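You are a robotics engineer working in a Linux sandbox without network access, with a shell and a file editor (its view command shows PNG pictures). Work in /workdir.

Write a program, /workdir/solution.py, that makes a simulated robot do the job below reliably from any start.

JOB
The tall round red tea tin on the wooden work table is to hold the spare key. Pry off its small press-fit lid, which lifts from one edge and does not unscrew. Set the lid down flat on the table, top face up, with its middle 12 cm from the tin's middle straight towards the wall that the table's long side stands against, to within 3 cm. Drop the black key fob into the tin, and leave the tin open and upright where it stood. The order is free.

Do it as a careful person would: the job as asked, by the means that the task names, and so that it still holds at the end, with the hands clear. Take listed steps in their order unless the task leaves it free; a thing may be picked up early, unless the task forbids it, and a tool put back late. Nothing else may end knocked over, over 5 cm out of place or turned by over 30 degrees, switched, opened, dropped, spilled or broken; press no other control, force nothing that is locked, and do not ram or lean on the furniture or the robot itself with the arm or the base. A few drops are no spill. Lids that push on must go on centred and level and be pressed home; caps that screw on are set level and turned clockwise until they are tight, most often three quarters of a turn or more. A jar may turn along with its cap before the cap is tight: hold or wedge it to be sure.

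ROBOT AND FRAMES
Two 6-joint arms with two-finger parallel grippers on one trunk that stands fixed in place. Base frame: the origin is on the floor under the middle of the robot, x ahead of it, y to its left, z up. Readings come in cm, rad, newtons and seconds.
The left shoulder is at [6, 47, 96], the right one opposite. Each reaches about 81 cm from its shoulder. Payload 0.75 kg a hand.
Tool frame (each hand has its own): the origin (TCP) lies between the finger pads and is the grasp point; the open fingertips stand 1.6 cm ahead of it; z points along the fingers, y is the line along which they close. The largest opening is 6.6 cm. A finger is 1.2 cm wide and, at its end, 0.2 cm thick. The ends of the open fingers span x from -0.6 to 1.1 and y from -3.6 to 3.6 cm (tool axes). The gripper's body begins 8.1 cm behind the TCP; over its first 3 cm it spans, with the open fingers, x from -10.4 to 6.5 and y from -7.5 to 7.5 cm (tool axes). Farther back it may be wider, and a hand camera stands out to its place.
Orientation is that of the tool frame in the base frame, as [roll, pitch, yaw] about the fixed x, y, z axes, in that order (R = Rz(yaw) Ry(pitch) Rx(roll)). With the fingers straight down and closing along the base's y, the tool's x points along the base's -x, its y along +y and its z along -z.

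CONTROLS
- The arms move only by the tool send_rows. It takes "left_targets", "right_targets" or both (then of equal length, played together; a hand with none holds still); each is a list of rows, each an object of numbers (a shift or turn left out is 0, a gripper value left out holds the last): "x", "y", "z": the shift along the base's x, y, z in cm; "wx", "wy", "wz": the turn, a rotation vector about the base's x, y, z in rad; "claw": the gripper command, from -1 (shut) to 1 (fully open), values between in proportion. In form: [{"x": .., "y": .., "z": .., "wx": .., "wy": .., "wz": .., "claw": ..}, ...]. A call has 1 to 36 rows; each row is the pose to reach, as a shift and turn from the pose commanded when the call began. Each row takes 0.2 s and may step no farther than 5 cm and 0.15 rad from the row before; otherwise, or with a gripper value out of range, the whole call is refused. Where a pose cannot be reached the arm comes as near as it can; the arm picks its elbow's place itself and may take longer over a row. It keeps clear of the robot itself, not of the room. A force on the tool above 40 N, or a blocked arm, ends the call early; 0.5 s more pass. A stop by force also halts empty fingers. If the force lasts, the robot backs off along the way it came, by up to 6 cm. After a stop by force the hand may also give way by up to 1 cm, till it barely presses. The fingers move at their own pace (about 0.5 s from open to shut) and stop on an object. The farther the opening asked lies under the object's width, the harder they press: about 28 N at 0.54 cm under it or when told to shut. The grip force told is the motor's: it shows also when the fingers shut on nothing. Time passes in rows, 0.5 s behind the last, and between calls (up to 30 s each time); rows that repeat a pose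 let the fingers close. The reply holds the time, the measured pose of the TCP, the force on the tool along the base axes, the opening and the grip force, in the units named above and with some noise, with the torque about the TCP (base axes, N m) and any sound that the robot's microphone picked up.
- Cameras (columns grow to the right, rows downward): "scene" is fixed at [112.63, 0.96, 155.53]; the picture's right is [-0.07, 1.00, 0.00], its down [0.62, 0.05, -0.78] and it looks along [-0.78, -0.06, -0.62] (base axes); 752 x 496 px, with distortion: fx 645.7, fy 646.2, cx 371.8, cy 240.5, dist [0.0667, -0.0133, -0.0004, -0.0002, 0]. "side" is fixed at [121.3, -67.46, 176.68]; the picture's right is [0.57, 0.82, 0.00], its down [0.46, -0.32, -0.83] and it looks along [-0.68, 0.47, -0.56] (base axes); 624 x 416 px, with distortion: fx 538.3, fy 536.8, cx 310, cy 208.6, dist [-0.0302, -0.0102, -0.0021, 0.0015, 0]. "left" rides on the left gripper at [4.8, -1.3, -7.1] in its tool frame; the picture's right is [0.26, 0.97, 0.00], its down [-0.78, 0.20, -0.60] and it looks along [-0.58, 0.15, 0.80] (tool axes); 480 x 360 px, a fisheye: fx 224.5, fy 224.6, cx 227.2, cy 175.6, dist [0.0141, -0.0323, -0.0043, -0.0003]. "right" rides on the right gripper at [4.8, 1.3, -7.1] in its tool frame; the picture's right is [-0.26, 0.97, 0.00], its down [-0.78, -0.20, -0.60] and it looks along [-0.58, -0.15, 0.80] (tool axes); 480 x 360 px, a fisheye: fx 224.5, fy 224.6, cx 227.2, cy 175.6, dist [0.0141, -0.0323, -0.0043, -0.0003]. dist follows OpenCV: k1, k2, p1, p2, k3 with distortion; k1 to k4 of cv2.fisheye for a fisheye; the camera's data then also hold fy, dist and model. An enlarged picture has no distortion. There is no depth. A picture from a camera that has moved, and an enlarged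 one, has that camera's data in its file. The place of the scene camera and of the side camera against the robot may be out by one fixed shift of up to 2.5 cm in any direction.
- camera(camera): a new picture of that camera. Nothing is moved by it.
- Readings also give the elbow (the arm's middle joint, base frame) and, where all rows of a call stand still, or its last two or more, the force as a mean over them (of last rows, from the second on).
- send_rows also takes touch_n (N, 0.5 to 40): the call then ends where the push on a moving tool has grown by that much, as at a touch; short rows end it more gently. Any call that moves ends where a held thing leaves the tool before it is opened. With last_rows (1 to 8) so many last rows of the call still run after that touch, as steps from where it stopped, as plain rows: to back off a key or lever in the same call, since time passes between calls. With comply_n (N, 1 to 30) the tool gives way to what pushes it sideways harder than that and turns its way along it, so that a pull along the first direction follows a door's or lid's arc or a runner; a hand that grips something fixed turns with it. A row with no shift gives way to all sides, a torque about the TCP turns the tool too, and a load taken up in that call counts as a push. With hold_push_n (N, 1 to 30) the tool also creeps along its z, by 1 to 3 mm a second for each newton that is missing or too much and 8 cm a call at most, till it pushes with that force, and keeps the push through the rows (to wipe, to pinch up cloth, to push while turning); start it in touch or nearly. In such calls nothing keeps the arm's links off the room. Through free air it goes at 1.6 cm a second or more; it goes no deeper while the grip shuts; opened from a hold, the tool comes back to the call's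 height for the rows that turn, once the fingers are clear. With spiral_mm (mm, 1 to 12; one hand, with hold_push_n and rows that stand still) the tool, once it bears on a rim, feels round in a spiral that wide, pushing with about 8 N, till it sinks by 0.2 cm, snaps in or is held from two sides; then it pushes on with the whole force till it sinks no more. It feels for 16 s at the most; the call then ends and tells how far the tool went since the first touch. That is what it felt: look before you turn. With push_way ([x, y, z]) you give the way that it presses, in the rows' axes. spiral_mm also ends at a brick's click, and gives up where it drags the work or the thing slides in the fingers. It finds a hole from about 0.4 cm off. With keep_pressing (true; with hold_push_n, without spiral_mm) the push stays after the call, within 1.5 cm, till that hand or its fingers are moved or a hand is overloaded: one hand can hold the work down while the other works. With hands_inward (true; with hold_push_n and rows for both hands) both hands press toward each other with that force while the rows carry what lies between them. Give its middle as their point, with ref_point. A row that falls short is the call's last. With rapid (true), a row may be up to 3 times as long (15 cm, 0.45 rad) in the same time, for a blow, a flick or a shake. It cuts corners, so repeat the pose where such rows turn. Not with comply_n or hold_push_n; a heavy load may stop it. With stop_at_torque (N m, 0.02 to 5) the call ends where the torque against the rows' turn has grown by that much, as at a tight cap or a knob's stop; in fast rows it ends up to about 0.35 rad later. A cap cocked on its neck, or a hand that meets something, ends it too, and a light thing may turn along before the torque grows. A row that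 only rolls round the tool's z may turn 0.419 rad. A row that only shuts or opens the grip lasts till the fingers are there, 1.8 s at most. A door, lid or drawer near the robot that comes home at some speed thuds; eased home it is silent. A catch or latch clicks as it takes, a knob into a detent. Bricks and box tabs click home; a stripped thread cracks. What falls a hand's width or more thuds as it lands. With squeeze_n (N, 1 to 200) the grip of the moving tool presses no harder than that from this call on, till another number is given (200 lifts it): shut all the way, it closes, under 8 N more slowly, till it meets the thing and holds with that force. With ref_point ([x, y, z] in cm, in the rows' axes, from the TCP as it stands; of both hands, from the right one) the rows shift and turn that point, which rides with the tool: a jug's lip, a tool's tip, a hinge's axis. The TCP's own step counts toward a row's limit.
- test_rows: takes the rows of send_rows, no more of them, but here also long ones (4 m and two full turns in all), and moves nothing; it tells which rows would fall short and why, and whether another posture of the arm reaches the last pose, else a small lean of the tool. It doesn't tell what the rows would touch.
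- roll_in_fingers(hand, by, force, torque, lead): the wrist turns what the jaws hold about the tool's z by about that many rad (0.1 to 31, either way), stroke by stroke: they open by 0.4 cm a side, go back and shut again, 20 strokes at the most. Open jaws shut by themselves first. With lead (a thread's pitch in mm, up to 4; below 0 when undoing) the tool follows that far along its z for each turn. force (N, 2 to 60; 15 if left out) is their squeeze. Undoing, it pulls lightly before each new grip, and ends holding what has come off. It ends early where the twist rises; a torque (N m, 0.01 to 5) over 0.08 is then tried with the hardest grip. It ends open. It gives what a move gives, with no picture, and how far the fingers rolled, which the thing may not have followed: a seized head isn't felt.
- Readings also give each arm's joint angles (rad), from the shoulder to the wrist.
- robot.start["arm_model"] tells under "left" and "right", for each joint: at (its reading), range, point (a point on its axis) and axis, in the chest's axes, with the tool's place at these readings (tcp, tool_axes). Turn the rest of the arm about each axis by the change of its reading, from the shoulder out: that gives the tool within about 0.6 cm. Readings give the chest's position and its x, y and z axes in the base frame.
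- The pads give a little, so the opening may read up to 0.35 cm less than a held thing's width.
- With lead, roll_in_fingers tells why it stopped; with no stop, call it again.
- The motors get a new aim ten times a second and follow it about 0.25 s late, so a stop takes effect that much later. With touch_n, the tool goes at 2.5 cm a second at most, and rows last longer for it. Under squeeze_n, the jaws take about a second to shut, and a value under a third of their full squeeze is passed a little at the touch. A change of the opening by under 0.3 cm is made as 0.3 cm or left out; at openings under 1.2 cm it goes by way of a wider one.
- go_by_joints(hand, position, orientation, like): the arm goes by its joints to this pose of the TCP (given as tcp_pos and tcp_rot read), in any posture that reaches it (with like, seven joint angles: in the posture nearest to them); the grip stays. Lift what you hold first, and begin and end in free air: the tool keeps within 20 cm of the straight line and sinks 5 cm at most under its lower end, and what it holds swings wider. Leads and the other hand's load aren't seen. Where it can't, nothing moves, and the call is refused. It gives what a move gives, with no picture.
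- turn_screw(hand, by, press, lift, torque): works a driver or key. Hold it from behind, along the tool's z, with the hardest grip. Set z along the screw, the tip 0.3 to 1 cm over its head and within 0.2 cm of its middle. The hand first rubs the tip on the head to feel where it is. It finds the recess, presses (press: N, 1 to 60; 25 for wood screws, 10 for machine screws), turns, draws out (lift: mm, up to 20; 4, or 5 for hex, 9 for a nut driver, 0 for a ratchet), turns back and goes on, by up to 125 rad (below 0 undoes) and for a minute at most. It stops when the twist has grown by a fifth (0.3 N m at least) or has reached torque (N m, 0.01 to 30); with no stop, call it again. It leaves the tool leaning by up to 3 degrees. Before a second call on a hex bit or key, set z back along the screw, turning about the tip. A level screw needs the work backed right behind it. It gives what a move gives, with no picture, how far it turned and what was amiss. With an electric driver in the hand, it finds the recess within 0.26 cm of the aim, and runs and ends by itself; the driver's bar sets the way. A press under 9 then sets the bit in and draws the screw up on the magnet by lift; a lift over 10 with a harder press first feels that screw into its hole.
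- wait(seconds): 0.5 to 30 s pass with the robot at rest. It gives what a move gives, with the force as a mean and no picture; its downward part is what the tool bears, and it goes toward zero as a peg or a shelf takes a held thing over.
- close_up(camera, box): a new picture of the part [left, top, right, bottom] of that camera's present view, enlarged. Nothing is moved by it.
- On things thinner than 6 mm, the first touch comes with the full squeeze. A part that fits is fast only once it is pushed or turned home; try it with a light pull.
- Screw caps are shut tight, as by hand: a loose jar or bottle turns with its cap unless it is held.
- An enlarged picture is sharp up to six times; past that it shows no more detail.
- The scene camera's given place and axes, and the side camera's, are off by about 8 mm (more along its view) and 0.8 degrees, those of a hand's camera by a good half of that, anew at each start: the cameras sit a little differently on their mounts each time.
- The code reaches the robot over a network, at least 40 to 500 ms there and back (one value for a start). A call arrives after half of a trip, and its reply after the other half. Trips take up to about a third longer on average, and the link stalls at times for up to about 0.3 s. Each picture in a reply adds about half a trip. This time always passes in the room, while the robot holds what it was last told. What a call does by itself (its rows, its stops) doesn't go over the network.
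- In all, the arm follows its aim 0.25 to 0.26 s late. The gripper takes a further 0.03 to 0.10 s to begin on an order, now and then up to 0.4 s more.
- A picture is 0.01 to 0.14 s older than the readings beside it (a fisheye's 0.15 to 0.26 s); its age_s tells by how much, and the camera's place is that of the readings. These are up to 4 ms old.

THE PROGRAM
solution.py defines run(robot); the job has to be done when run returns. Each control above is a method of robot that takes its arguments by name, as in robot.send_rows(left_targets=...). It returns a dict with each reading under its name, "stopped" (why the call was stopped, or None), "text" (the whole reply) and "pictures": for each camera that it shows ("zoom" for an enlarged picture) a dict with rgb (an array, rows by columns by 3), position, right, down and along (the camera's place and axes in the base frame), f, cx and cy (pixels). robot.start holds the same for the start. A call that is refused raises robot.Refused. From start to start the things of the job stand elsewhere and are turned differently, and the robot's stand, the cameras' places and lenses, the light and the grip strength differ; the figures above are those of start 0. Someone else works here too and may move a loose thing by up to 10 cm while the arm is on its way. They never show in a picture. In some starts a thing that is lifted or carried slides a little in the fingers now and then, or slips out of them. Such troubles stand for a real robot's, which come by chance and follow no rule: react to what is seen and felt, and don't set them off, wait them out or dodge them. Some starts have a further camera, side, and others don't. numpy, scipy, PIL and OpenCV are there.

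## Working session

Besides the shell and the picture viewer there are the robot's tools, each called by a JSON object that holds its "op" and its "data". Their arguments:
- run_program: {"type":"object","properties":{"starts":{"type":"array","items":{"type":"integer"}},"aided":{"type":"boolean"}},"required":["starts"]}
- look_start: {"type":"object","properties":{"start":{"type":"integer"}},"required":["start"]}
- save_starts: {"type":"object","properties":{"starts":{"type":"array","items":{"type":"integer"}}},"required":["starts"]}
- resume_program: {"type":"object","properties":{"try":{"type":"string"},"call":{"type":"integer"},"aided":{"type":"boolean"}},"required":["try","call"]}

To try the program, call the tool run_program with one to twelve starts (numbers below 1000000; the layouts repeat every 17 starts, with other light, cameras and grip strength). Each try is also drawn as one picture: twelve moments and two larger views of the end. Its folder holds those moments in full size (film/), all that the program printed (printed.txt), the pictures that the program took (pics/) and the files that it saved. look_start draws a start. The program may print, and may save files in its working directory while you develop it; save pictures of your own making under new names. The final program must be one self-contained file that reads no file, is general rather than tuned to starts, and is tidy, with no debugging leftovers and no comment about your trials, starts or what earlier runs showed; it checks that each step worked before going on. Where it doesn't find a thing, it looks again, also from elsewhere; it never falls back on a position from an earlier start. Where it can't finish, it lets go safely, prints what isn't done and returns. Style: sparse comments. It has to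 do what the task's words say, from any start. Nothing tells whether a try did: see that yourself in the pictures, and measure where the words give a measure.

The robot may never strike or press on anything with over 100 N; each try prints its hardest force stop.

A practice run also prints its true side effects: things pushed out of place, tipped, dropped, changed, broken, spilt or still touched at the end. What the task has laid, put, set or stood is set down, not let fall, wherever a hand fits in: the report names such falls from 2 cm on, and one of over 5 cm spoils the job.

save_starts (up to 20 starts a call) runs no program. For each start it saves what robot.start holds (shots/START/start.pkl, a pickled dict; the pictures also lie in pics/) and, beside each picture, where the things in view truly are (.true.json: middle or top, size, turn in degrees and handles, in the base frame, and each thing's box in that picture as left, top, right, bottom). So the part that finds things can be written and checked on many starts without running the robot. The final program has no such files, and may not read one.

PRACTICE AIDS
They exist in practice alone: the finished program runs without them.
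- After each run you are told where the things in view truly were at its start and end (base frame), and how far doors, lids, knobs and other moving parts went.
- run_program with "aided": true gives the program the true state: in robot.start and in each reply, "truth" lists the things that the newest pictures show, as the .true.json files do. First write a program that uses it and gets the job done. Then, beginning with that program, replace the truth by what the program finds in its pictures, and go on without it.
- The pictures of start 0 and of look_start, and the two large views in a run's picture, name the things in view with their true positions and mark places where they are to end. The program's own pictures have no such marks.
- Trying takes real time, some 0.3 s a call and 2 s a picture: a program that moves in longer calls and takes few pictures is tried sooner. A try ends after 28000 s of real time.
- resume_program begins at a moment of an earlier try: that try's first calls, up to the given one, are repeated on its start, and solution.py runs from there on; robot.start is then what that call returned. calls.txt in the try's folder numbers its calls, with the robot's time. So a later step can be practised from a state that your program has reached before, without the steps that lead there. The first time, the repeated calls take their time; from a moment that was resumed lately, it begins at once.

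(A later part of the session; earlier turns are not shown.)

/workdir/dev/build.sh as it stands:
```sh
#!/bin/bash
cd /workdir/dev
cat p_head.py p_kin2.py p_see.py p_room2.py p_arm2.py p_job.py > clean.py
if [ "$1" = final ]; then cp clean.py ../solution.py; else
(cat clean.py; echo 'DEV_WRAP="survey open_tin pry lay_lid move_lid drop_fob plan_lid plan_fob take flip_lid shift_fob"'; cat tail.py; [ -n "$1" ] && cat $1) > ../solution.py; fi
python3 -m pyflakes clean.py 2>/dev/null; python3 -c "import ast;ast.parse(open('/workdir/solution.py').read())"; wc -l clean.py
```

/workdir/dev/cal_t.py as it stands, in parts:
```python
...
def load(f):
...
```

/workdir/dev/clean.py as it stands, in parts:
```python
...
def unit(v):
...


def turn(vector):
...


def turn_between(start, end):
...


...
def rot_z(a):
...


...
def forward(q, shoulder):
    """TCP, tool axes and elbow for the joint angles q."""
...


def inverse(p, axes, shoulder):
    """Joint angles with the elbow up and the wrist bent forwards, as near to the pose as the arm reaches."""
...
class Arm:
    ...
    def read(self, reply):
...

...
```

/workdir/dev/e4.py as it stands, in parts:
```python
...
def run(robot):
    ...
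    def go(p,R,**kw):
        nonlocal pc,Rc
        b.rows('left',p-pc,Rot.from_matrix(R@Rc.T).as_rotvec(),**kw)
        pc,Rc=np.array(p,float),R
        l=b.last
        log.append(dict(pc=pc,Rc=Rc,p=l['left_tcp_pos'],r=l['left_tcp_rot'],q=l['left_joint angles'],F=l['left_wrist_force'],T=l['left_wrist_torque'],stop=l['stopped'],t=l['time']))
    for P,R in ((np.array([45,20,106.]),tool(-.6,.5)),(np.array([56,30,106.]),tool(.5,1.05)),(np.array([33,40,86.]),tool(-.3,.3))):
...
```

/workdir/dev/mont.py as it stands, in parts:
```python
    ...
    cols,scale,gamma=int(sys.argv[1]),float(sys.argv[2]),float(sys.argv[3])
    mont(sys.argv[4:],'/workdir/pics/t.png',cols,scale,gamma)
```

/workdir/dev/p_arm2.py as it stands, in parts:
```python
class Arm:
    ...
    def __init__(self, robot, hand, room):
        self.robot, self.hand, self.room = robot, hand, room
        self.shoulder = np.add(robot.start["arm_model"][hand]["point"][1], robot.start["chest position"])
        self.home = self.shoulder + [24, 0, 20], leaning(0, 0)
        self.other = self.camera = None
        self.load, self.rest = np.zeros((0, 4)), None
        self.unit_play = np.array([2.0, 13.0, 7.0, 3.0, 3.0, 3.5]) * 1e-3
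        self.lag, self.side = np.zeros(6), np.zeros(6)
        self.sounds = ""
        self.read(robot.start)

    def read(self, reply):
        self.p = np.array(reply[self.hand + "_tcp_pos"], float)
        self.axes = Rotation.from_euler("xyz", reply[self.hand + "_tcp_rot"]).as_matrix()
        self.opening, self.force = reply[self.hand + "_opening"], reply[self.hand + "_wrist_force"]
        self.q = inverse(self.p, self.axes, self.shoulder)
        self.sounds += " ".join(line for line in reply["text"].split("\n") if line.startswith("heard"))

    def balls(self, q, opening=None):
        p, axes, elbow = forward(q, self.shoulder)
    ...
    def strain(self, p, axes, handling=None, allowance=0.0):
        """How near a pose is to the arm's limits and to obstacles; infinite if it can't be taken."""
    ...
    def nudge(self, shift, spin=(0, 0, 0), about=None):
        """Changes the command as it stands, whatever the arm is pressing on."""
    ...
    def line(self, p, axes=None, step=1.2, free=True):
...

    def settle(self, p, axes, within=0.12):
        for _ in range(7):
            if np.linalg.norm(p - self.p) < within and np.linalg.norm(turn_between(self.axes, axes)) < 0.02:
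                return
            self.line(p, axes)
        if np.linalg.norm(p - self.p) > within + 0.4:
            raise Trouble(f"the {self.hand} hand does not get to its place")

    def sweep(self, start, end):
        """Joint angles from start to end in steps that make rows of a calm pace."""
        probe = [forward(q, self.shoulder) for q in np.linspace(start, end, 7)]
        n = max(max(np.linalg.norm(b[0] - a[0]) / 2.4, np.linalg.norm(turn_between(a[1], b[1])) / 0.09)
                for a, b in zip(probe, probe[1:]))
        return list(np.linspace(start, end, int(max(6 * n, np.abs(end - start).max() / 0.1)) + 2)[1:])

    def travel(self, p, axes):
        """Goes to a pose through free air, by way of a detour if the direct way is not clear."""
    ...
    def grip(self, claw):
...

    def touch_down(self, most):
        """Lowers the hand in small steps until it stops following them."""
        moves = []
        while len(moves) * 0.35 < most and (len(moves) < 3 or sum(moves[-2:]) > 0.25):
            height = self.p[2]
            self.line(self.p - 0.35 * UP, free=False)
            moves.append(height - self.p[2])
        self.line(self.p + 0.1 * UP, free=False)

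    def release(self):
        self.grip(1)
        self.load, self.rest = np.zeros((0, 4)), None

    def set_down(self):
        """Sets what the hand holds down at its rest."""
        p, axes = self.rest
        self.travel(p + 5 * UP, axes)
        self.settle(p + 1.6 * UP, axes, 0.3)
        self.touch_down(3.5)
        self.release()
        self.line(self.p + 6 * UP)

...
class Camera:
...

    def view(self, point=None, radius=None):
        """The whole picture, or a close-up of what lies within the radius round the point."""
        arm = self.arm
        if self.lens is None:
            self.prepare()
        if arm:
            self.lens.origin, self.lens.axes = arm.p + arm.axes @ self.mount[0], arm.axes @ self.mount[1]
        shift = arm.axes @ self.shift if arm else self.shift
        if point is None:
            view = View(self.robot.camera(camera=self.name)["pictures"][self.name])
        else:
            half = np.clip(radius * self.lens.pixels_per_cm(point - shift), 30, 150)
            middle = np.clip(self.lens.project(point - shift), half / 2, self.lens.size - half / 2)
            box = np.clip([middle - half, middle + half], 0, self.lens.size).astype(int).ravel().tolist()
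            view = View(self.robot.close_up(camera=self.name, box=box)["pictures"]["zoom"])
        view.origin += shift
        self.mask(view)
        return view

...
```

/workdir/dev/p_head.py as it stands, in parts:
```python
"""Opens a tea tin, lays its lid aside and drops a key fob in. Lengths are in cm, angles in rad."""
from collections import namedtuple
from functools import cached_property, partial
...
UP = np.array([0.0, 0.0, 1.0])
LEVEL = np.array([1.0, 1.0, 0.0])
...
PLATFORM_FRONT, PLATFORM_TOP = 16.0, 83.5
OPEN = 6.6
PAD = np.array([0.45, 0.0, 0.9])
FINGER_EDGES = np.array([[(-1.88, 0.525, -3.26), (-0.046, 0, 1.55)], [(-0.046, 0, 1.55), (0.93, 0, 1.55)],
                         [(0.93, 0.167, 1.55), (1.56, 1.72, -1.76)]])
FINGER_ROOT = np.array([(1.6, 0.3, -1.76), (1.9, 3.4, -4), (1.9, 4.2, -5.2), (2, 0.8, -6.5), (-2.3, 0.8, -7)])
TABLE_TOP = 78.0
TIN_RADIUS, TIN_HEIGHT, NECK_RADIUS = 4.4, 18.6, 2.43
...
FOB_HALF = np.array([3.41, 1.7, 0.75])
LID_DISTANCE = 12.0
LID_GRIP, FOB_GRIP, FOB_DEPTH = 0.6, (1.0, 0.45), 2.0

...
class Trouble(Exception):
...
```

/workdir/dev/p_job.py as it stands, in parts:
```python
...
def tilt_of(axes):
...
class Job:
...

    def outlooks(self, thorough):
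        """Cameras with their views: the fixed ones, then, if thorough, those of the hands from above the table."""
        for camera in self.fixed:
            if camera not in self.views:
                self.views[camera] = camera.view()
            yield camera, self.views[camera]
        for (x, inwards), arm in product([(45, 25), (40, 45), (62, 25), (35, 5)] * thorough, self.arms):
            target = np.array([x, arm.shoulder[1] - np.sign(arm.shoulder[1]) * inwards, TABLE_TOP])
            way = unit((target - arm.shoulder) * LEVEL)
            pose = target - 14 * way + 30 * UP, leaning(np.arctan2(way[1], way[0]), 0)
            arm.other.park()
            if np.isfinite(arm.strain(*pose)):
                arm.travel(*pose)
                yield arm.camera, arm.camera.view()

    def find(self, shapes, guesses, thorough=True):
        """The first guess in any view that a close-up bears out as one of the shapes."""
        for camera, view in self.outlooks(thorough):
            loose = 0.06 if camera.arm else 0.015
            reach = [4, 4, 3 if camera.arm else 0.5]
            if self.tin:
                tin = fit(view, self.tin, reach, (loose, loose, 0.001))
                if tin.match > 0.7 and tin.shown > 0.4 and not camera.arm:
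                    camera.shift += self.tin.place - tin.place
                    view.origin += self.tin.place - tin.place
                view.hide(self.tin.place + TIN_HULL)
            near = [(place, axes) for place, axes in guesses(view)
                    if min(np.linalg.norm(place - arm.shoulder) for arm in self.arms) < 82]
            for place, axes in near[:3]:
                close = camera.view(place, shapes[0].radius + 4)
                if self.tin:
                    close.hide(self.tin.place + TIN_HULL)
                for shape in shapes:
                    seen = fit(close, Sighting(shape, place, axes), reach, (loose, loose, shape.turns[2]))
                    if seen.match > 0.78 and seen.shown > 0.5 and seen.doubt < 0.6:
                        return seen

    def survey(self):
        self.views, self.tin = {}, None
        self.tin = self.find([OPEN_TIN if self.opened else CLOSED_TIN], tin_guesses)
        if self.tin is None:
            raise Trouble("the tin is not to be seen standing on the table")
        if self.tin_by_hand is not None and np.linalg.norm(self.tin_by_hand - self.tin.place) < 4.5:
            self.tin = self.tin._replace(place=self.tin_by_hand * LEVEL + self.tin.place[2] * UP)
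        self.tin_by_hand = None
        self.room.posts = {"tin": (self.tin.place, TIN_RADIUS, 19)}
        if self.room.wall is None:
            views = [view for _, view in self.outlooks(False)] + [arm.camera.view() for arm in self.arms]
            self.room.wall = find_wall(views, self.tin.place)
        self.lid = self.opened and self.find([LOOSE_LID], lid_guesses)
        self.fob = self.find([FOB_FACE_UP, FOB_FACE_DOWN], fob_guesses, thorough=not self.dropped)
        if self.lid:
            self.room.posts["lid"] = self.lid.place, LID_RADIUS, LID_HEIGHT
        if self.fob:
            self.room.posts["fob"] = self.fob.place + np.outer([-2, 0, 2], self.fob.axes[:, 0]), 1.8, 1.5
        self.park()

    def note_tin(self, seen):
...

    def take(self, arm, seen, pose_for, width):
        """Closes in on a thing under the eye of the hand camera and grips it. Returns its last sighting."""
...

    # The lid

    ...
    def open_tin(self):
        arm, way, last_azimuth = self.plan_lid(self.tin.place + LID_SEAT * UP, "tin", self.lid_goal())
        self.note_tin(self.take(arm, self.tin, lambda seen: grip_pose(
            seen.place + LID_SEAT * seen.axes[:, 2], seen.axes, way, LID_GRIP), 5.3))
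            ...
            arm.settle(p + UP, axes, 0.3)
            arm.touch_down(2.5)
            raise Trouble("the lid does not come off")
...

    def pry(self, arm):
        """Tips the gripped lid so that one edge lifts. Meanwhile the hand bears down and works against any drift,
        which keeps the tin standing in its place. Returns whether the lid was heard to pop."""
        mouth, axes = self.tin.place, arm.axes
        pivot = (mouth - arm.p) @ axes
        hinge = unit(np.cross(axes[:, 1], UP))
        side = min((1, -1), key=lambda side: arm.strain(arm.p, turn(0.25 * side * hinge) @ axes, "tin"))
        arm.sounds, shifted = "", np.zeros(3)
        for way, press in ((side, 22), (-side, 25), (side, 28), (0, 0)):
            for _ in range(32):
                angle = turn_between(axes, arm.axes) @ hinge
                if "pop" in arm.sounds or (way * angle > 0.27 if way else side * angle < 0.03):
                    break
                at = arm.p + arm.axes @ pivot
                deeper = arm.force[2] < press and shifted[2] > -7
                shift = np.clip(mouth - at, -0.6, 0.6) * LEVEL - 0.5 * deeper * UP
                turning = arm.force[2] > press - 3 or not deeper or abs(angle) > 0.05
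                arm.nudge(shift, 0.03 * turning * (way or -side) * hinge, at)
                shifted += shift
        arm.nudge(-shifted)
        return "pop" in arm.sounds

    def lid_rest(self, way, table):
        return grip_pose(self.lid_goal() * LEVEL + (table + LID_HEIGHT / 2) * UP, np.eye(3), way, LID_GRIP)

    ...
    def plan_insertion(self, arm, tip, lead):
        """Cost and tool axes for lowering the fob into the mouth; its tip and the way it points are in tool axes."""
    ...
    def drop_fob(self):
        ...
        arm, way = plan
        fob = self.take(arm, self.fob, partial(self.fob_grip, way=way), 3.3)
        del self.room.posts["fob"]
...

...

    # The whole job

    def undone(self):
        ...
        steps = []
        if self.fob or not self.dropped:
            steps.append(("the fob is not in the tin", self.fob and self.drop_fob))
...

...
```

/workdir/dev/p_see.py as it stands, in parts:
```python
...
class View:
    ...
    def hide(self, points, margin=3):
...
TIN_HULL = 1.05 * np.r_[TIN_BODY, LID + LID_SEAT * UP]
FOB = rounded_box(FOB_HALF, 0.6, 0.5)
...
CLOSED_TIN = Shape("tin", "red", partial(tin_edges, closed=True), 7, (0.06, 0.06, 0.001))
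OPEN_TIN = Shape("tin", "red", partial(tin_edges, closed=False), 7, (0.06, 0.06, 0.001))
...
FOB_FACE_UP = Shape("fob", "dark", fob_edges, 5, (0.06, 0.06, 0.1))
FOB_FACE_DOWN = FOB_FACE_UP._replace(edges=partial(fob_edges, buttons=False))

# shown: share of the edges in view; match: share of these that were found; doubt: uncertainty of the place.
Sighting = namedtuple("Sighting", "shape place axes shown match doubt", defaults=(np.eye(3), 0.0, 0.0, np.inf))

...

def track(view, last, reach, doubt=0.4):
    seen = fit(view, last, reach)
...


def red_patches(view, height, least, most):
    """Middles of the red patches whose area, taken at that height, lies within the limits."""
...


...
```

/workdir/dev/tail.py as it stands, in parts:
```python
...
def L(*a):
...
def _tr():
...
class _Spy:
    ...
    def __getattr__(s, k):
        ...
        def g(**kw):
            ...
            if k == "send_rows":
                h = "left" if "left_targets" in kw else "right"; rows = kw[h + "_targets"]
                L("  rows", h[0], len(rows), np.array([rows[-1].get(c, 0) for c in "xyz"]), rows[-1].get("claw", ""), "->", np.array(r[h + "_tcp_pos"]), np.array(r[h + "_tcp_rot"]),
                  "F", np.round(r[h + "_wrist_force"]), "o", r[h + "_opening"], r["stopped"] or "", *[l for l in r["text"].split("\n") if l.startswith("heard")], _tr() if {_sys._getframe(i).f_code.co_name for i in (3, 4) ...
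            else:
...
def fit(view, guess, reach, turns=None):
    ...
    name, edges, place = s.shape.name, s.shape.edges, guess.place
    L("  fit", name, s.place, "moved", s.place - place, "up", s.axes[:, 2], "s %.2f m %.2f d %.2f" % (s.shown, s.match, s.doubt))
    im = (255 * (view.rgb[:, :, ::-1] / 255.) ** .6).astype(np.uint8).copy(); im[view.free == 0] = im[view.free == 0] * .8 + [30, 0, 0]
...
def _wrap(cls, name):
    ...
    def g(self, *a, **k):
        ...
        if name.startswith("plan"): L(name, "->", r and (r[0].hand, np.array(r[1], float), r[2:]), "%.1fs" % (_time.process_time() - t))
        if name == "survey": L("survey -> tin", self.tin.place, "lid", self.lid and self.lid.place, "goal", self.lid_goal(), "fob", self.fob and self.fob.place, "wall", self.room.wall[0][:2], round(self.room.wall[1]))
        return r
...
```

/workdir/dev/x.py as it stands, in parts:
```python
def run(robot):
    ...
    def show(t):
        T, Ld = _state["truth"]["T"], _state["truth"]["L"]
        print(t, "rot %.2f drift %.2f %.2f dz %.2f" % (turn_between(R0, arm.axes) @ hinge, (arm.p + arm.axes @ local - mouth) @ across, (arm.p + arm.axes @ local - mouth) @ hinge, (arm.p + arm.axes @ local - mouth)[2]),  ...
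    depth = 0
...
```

{"op": "run_program", "data": {"starts": [21], "aided": true}}

```text
start 21: the program ran to its end; ended at 94 s after 69 calls; force stops 0; side effects: none; picture: runs/015_start21/film.png
truly, at the start (base frame, cm): round red tea caddy middle [59.6, 22.3, 87.3], turned -180.0 degrees; round red tea caddy lid middle [59.6, 22.3, 95.9], turned -180.0 degrees; work table top [100.0, 40.5, 78.0], turned -180.0 degrees; key fob middle [37.3, 1.6, 78.7], turned 44.0 degrees
truly, at the end (base frame, cm): round red tea caddy middle [59.6, 22.3, 87.3], turned -180.0 degrees; round red tea caddy lid middle [59.6, 22.3, 95.9], turned -180.0 degrees; work table top [100.0, 40.5, 78.0], turned -180.0 degrees; key fob middle [37.3, 1.6, 78.7], turned 44.0 degrees
truly, parts that move: bristles turns from -50 (shut) to 50 (open) degrees: -0.9 at the start, -0.9 to -0.9 on the way, -0.9 at the end; bristles turns from -50 (shut) to 50 (open) degrees: 0 at the start, 0 to 0 on the way, 0 at the end; bristles turns from -50 (shut) to 50 (open) degrees: -0.9 at the start, -0.9 to -0.9 on the way, -0.9 at the end; bristles turns from -50 (shut) to 50 (open) degrees: 0 at the start, 0 to 0 on the way, 0 at the end; bristles turns from -50 (shut) to 50 (open) degrees: -0.9 at the start, -0.9 to -0.9 on the way, -0.9 at the end; bristles turns from -50 (shut) to 50 (open) degrees: 0 at the start, 0 to 0 on the way, 0 at the end
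inf [ 40.   0. 108.]
```

```bash
cd /workdir/dev; cat > cal_w.py <<'EOF'
exec(open('/workdir/dev/clean.py').read())
import pickle,sys
np.set_printoptions(precision=1,suppress=True,linewidth=220)
D=pickle.load(open(sys.argv[1],'rb')); sh=np.array([5.99,46.99,96.])
def pose(r): return np.array(r['left_tcp_pos']),Rotation.from_euler('xyz',r['left_tcp_rot']).as_matrix()
def jac(q):
    p,a,_=forward(q,sh); J=[]
    for k in range(6):
        p2,a2,_=forward(q+1e-5*np.eye(6)[k],sh); J.append(np.r_[(p2-p)/100,turn_between(a,a2)]/1e-5)
    return np.array(J).T
pc,ac=pose(D[0][1]); print(D[0][1].keys())
X=[];Y=[];Q=[];QC=[]
for kw,r in D[1:]:
    row=kw['left_targets'][-1]; pc=pc+[row[k] for k in 'xyz']; ac=turn([row[k] for k in ('wx','wy','wz')])@ac
    q=inverse(*pose(r),sh); qc=inverse(pc,ac,sh); tau=-jac(q).T@np.r_[r['left_wrist_force'],r['left_wrist_torque']]
    X.append(tau);Y.append(qc-q);Q.append(q);QC.append(qc)
X,Y,Q,QC=map(np.array,(X,Y,Q,QC))
np.savez('/tmp/w.npz',X=X,Y=Y,Q=Q,QC=QC)
import matplotlib; matplotlib.use('Agg'); import matplotlib.pyplot as plt
f,ax=plt.subplots(2,3,figsize=(13,7))
for k in range(6): ax.flat[k].scatter(X[:,k],Y[:,k]*1e3,c=np.arange(len(X)),s=14); ax.flat[k].grid()
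plt.tight_layout(); plt.savefig('/workdir/pics/t.png')
EOF
python3 cal_w.py ../runs/015_start21/fr.pkl
```

```text
dict_keys(['stopped', 'time', 'left_tcp_pos', 'left_tcp_rot', 'left_wrist_force', 'left_wrist_torque', 'left_opening', 'left_grip_force', 'left_joint angles', 'left_elbow', 'right_tcp_pos', 'right_tcp_rot', 'right_wrist_force', 'right_wrist_torque', 'right_opening', 'right_grip_force', 'right_joint angles', 'right_elbow', 'chest position', 'chest axes', 'arm_model'])Traceback (most recent call last):
  File "/workdir/dev/cal_w.py", line 19, in <module>
    import matplotlib; matplotlib.use('Agg'); import matplotlib.pyplot as plt
    ^^^^^^^^^^^^^^^^^
ModuleNotFoundError: No module named 'matplotlib'
```

View /workdir/pics/t.png

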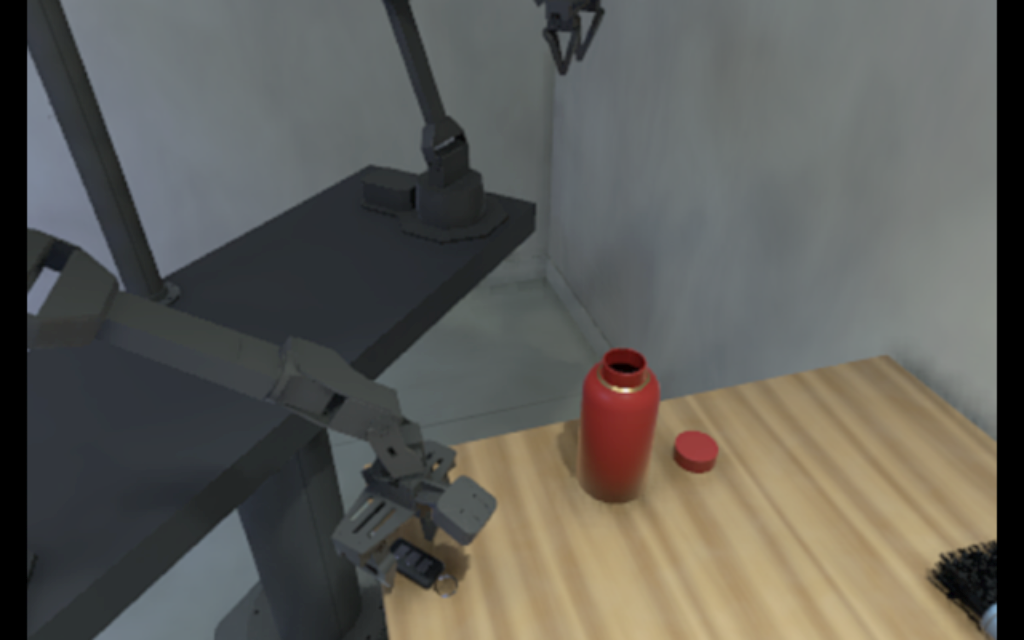

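```bash
cd /workdir/dev; python3 - <<'EOF'
import numpy as np
np.set_printoptions(precision=2,suppress=True,linewidth=220)
d=np.load('/tmp/w.npz');X,Y,Q=d['X'],d['Y']*1e3,d['Q']
for g in range(3):
    s=slice(g*23,g*23+23)
    print('pose',g,Q[s].mean(0))
    for k in range(6):
        A=np.c_[X[s,k],np.ones(23)]; c,*_=np.linalg.lstsq(A,Y[s,k],rcond=None)
        print('  j',k,'slope %.2f off %.1f res %.2f'%(*c,np.std(A@c-Y[s,k])),'tau range',X[s,k].min().round(2),X[s,k].max().round(2),'lag range',Y[s,k].min().round(1),Y[s,k].max().round(1))
for i in range(1,23): print(((Q[i]-Q[i-1])*1e3).round(0),X[i],Y[i].round(0))
EOF
```

```text
pose 0 [-0.14  0.23  1.53 -1.32  0.84 -1.59]
  j 0 slope -0.39 off 4.2 res 3.36 tau range -3.37 2.9 lag range -4.3 9.9
  j 1 slope 7.43 off -5.7 res 7.54 tau range -4.93 2.84 lag range -35.9 14.5
  j 2 slope 2.62 off 1.5 res 5.28 tau range -3.96 3.22 lag range -15.5 17.5
  j 3 slope -0.49 off -41.6 res 6.25 tau range -1.13 0.83 lag range -56.4 -32.0
  j 4 slope 0.74 off 3.3 res 5.40 tau range -2.74 3.22 lag range -8.4 13.4
  j 5 slope -24.37 off 36.8 res 6.68 tau range -0.14 0.07 lag range 25.8 55.4
pose 1 [-0.38 -0.11  1.71 -0.07  1.04  0.14]
  j 0 slope 5.14 off -3.6 res 2.44 tau range -0.87 0.82 lag range -10.3 3.4
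  j 1 slope -1.57 off -8.1 res 17.27 tau range -3.59 2.28 lag range -27.1 16.4
  j 2 slope 2.14 off -9.9 res 3.67 tau range -5.32 4.9 lag range -27.0 7.9
  j 3 slope -2.89 off 8.3 res 4.64 tau range -0.19 0.2 lag range -1.2 16.1
  j 4 slope -0.78 off 3.2 res 4.71 tau range -3.08 3.51 lag range -10.3 14.5
  j 5 slope -49.11 off -7.7 res 4.29 tau range -0.07 0.06 lag range -15.9 3.5
pose 2 [-0.95  0.81  0.28  0.03  1.86 -0.14]
  j 0 slope 4.46 off 1.9 res 3.44 tau range -0.67 1.05 lag range -5.6 9.0
  j 1 slope 12.47 off -20.4 res 23.03 tau range -3.95 1.96 lag range -85.6 14.4
  j 2 slope 6.54 off -22.4 res 30.74 tau range -2.91 1.39 lag range -99.1 0.0
  j 3 slope -0.88 off 2.4 res 3.63 tau range -0.22 0.34 lag range -3.3 10.1
  j 4 slope -5.55 off 22.7 res 15.45 tau range -3.57 2.37 lag range 5.4 70.9
  j 5 slope 71.92 off 2.2 res 3.59 tau range -0.11 0.08 lag range -7.2 10.1
[ 26.   2. -30. -15.  30.   7.] [ 0.93 -2.91 -2.97 -1.1  -0.38 -0.1 ] [  3. -26.   2. -50.   4.  42.]
[-14.  20.   4. -39. -14.  39.] [-0.26  2.3   2.06  0.54 -0.07 -0.08] [  4.   6.  12. -39.  -1.  38.]
[ -2.  -4.   1.  30. -10. -47.] [-0.71 -4.93 -2.5  -0.8   0.52  0.05] [  9. -33.  -3. -33.   9.  38.]
[-22.  -2.  -5.   4.  -6.  12.] [-0.35 -3.93 -2.67 -1.06 -0.09 -0.07] [  4. -35.   1. -52.  -0.  52.]
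[ 19. -34.  37. -29.   5.  31.] [-2.43 -2.91  2.58  0.49  3.07 -0.12] [  7. -34.  13. -43.   8.  43.]
[-3.  0.  5.  9.  0. -9.] [-3.37 -2.25  2.6   0.72  2.64  0.04] [  0. -36.  18. -39.  -4.  35.]
[ 29. -13.  -9.  27.  33. -35.] [-0.05 -3.63 -2.24 -0.89  0.55 -0.01] [  7. -34.  -0. -43.   6.  41.]
[-38. -39.  91. -50. -50.  74.] [-3.28 -1.64  3.22  0.72  2.55 -0.06] [  1. -30.  15. -56.  -0.  55.]
[  12.   52. -108.   40.   25.  -64.] [ 2.9   0.48 -3.66 -0.91 -2.44  0.03] [  3.   6.  -6. -39.   2.  32.]
[ 15.   2.  28. -24.   7.  40.] [-0.4   1.91  2.96  0.83  1.15 -0.1 ] [  2.   2.   4. -39.   6.  29.]
[-20.  20. -14.  -3. -17.  -6.] [ 1.82  1.18 -2.44 -0.81 -2.36 -0.08] [ -4.   6.  -6. -43.  -8.  39.]
[-10.  -6.  -2.   8. -15. -11.] [-1.42 -3.86 -1.1  -0.37  0.93  0.07] [  2. -31.  -4. -32.   2.  32.]
[-15.  -7.   1.   9. -11. -11.] [-2.88 -3.37  1.29  0.29  2.26  0.06] [  5. -29.   4. -39.   6.  37.]
[ 23.  -1. -11.   5.  32.  -5.] [ 0.39 -3.58 -2.96 -0.97  0.04  0.04] [  7. -28.  -4. -43.   8.  38.]
[  4.   8.  10. -21.  -3.  29.] [-0.61  2.84  2.87  0.79  0.22 -0.1 ] [ 10.  10.   6. -45.   2.  39.]
[ 19. -16.  58. -31.   3.  48.] [-1.63 -2.55  2.6   0.64  2.86 -0.04] [  9. -29.   3. -39.  13.  36.]
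[-18.  20. -51.  29. -10. -45.] [ 1.29  0.3  -3.96 -1.13 -2.66  0.02] [  4.  10. -12. -35.   6.  31.]
[ -1.  -5.  -7.   5.   8. -11.] [-0.66 -3.47 -1.3  -0.41  1.13  0.05] [  4. -30.  -8. -32.   7.  30.]
[ -0. -41.  60. -13.  -1.  31.] [-2.63 -2.37  2.83  0.61  2.53 -0.08] [  4. -30.  10. -44.  -2.  36.]
[-11.  40. -65.  25. -15. -56.] [ 1.86  0.55 -3.55 -0.92 -2.74  0.04] [ -1.  13. -15. -35.  -3.  35.]
[  6.  12. -11.  -2.  -1.  12.] [ 2.78  1.17 -2.94 -0.86 -2.24 -0.05] [  6.  15. -12. -51.  13.  48.]
[ 10. -13.  29. -15.  22.  24.] [-2.69 -2.29  2.87  0.6   3.22 -0.09] [  9. -25.  -2. -43.  13.  35.]
```

```bash
cd /workdir/dev; python3 - <<'EOF'
s=open('p_arm2.py').read()
a=s.index("    def settle("); b=s.index("    def sweep(")
s=s[:a]+'''    def settle(self, p, axes, within):
        """Goes straight to a pose and corrects what is left of the way; height counts for less."""
        for _ in range(7):
            if np.linalg.norm((p - self.p) * SLACK) < within and np.linalg.norm(turn_between(self.axes, axes)) < 0.025:
                return
            self.line(p, axes)
            if self.force[2] > BEARING and self.p[2] > p[2]:
                raise Trouble(f"the {self.hand} hand has met something")
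        if np.linalg.norm((p - self.p) * SLACK) > within + 0.4:
            raise Trouble(f"the {self.hand} hand does not get to its place")

'''+s[b:]
a=s.index("    def touch_down("); b=s.index("    def release(")
s=s[:a]+'''    def lower(self, most, way=-UP):
        """Lowers the hand in small steps. Where it stops following them, it eases off and returns True."""
        moves = []
        while sum(moves) < most and len(moves) < 30:
            start = self.p
            self.line(start + 0.35 * way, free=False)
            moves.append((self.p - start) @ way)
            if self.force[2] > BEARING or (self.force[2] > 6 and len(moves) > 1 and sum(moves[-2:]) < 0.25):
                self.line(self.p - 0.1 * way, free=False)
                return True
        return False

'''+s[b:]
s=s.replace('''        self.touch_down(3.5)
''','''        self.lower(4)
''')
open('p_arm2.py','w').write(s)

s=open('p_head.py').read()
s=s.replace('''OPEN = 6.6
''','''OPEN = 6.6
BEARING = 16.0
SLACK = np.array([1.0, 1.0, 0.5])
''')
s=s.replace("(1.0, 0.45), 2.0","(1.0, 0.55), 2.2")
open('p_head.py','w').write(s)

s=open('p_job.py').read()
a=s.index("    def outlooks("); b=s.index("        for (x, inwards), arm in product")
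s=s[:a]+'''    def outlooks(self, thorough):
        """Cameras with their views: the fixed ones, then, if thorough, those of the hands from above the table."""
        for camera in self.fixed:
            if camera not in self.views:
                if self.tin:
                    camera.register(self.tin)
                self.views[camera] = camera.view()
            yield camera, self.views[camera]
'''+s[b:]
a=s.index("            reach = [4, 4, 3 if camera.arm"); b=s.index("            near = [(place")
s=s[:a]+'''            reach = [4, 4, 0.5 if self.tin and not camera.arm else 4]
            if self.tin:
                view.hide(self.tin.place + TIN_HULL)
'''+s[b:]
a=s.index("    def survey("); b=s.index("        self.room.posts = {")
s=s[:a]+'''    def survey(self):
        self.views, self.tin = {}, None
        tin = self.find([OPEN_TIN if self.opened else CLOSED_TIN], tin_guesses)
        if tin is None:
            raise Trouble("the tin is not to be seen standing on the table")
        if self.tin_by_hand is not None and np.linalg.norm(self.tin_by_hand - tin.place) < 5:
            tin = tin._replace(place=self.tin_by_hand)
        self.tin = Sighting(tin.shape, tin.place * LEVEL + (TABLE_TOP + TIN_HEIGHT) * UP)
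        self.views, self.tin_by_hand = {}, None
'''+s[b:]

a=s.index("    def take("); b=s.index("    # The lid")
s=s[:a]+'''    def take(self, arm, seen, pose_for, width, shapes=None):
        """Closes in on a thing under the eye of the hand camera and grips it. Returns its last sighting.
        What lies on the table is gripped with the fingertips just above the height at which they feel the table."""
        name, radius = seen.shape.name, seen.shape.radius
        p, axes = pose_for(seen)
        arm.travel(p - 9 * axes[:, 2], axes)
        seen = track(arm.camera.view(seen.place, radius + 4), seen, 4.5, shapes)
        for standoff, above, within in ((3.5, 0, 0.5), (0, 0.9 * (name != "tin"), 0.22)):
            for _ in range(4):
                p, axes = pose_for(seen)
                if np.isinf(arm.strain(p, axes, name, allowance=0.7)):
                    raise Trouble(f"the {name} cannot be taken this way")
                way = (p - standoff * axes[:, 2] + above * UP - arm.p) @ tilt_of(seen.axes)
                if np.linalg.norm(way * SLACK) < within:
                    break
                arm.settle(arm.p + way, axes, within * 0.7)
                seen = track(arm.camera.view(seen.place, radius), seen, 1.5, shapes)
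        if above and arm.lower(2.2):
            arm.line(arm.p + 0.2 * UP)
        arm.grip(-1)
        if abs(arm.opening - width) > 0.5:
            raise Trouble(f"the fingers have missed the {name}")
        return seen

'''+s[b:]

s=s.replace('''        self.note_tin(self.take(arm, self.tin, lambda''','''        arm.sounds = []
        self.note_tin(self.take(arm, self.tin, lambda''')
s=s.replace("arm.touch_down(2.5)","arm.lower(2.5)")
a=s.index("    def pry("); b=s.index("    def lid_rest(")
s=s[:a]+'''    def pry(self, arm):
        """Tips the gripped lid so that one edge lifts. Meanwhile the hand bears down and works against any drift,
        which keeps the tin standing in its place. Returns whether the lid was heard to come loose."""
        def loose():
            return [sound for sound in arm.sounds if sound in ("pop", "snap")][-1:] == ["pop"]

        mouth, axes = self.tin.place, arm.axes
        pivot = (mouth - arm.p) @ axes
        hinge = unit(np.cross(axes[:, 1], UP))
        hinge *= min((1, -1), key=lambda side: arm.strain(arm.p, turn(0.25 * side * hinge) @ axes, "tin"))
        for way, press in ((hinge, 22), (-hinge, 25), (hinge, 28)):
            shifted, turned = np.zeros(3), 0.0
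            while not loose() and turned < 0.4 and turn_between(axes, arm.axes) @ way < 0.27:
                at = arm.p + arm.axes @ pivot
                deeper = arm.force[2] < press and shifted[2] > -7
                shift = np.clip(mouth - at, -0.6, 0.6) * LEVEL - 0.5 * deeper * UP
                angle = 0.03 * (turned > 0 or not deeper or arm.force[2] > press - 3)
                arm.nudge(shift, angle * way, at)
                shifted, turned = shifted + shift, turned + angle
            if shifted.any():
                arm.nudge(-shifted, -(0.8 if loose() else 1) * turned * way, arm.p + arm.axes @ pivot)
        return loose()

'''+s[b:]

a=s.index("        fob = self.take(arm, self.fob"); b=s.index("    # The whole job")
s=s[:a]+'''        fob = self.take(arm, self.fob, partial(self.fob_grip, way=way), 3.3, FOBS)
        del self.room.posts["fob"]
        arm.rest = arm.p, arm.axes
        held = (fob.place - arm.p) @ arm.axes * [1, 0, 1], arm.axes.T @ fob.axes @ rot_z(way[0])
        shape = fob.shape._replace(edges=partial(fob.shape.edges, held=True), turns=(0.06, 0.25, 0.05))

        def look_at_fob(view):
            seen = track(view, Sighting(shape, arm.p + arm.axes @ held[0], arm.axes @ held[1]), 1.5)
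            view.hide(seen.place + FOB @ seen.axes.T)
            return (seen.place - arm.p) @ arm.axes, arm.axes.T @ seen.axes

        arm.line(arm.p + 4 * UP)
        held = look_at_fob(arm.camera.view(arm.p + arm.axes @ held[0], 6))
        arm.load = np.array([[*held[0] + x * held[1][:, 0], 1.8] for x in (-4.5, -2, 0, 2, 4.5)])
        _, axes = self.plan_insertion(arm, held[0] + FOB_HALF[0] * held[1][:, 0], held[1][:, 0])
        if axes is None:
            raise Trouble("the fob cannot be brought over the tin")
        arm.travel(self.tin.place + 5 * UP - axes @ (held[0] + FOB_HALF[0] * held[1][:, 0]), axes)
        tin, reach = self.tin, 3.5
        for _ in range(16):
            view = arm.camera.view(0.5 * tin.place + 0.5 * (arm.p + arm.axes @ held[0]), 8)
            held = look_at_fob(view)
            tin, reach = track(view, tin, reach, doubt=reach / 3.5), 1.5
            lead = arm.axes @ held[1][:, 0] @ tin.axes
            tip = (arm.p + arm.axes @ (held[0] + FOB_HALF[0] * held[1][:, 0]) - tin.place) @ tin.axes
            miss = (tip - lead * (tip[2] + FOB_DEPTH / 3) / lead[2]) * LEVEL
            if tip[2] > 1.2 and np.linalg.norm(miss) < 1:
                height = max(tip[2] - 1.5, 0.7)
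            elif np.linalg.norm(miss) > 0.3:
                height = max(tip[2], 2.2)
            elif arm.lower(tip[2] + FOB_DEPTH - 0.2, lead):
                arm.line(arm.p - 3 * lead)
                continue
            else:
                arm.release()
                self.dropped = True
                return arm.line(arm.p + 4 * UP)
            arm.line(arm.p - miss + lead * (height - tip[2]) / lead[2], axes, step=0.5)
        raise Trouble("the fob does not go into the tin's mouth")

'''+s[b:]
s=s.replace("self.find([FOB_FACE_UP, FOB_FACE_DOWN], fob_guesses","self.find(FOBS, fob_guesses")
s=s.replace('''        if self.fob:
            self.room.posts''','''        if self.fob:
            self.dropped = False
            self.room.posts''')
s=s.replace("if self.fob or not self.dropped:","if not self.dropped:")
open('p_job.py','w').write(s)

s=open('p_arm2.py').read()
s=s.replace('''        self.sounds = ""
''','''        self.sounds = []
''')
s=s.replace('''        self.sounds += " ".join(line for line in reply["text"].split("\\n") if line.startswith("heard"))
''','''        self.sounds += re.findall(r"\\w+", " ".join(re.findall(r"^heard:(.*)", reply["text"], re.MULTILINE)))
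''')
s=s.replace('''    def view(self, point=None''','''    def register(self, known):
        """Shifts a fixed camera so that it sees a thing where that is known to be."""
        seen = fit(self.view(known.place, known.shape.radius + 4), known, 5, (0.015, 0.015, 0.001))
        if seen.match > 0.7 and seen.shown > 0.4:
            self.shift += known.place - seen.place

    def view(self, point=None''')
open('p_arm2.py','w').write(s)
s=open('p_head.py').read()
s=s.replace("from collections","import re\nfrom collections")
open('p_head.py','w').write(s)
s=open('p_see.py').read()
s=s.replace('''
# shown: share''','''FOBS = FOB_FACE_UP, FOB_FACE_DOWN

# shown: share''')
a=s.index("def track("); b=s.index("def red_patches")
s=s[:a]+'''def track(view, last, reach, shapes=None, doubt=0.4):
    """Finds a thing again near its last sighting, as the first of the shapes that matches well, else the best."""
    fits = []
    for shape, within in product(shapes or [last.shape], (reach, reach / 3)):
        fits.append(fit(view, last._replace(shape=shape), within))
        if fits[-1].match > 0.8 and fits[-1].doubt < doubt:
            return fits[-1]
    seen = max(fits, key=lambda seen: seen.match * (seen.doubt < doubt))
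    if seen.match < 0.55 or seen.doubt > doubt:
        raise Trouble(f"the {last.shape.name} is not where it was")
    return seen


'''+s[b:]
open('p_see.py','w').write(s)
s=open('tail.py').read()
s=s.replace('"touch_down"','"lower", "drop_fob"')
s=s.replace('''round(self.room.wall[1]))''','''round(self.room.wall[1]), "|", _tr())''')
s=s.replace('''    L("  fit", name, s.place''','''    L("  fit", name + ("-" if getattr(edges, "keywords", {}).get("buttons") is False else ""), s.place''')
open('tail.py','w').write(s)
EOF
./build.sh; grep -h "heard" ../runs/014*/log.txt | grep -o "heard: [a-z, ]*" | sort | uniq -c
```

```text
990 clean.py
      7 heard: pop 
      1 heard: snap 
      4 heard: thud 
```

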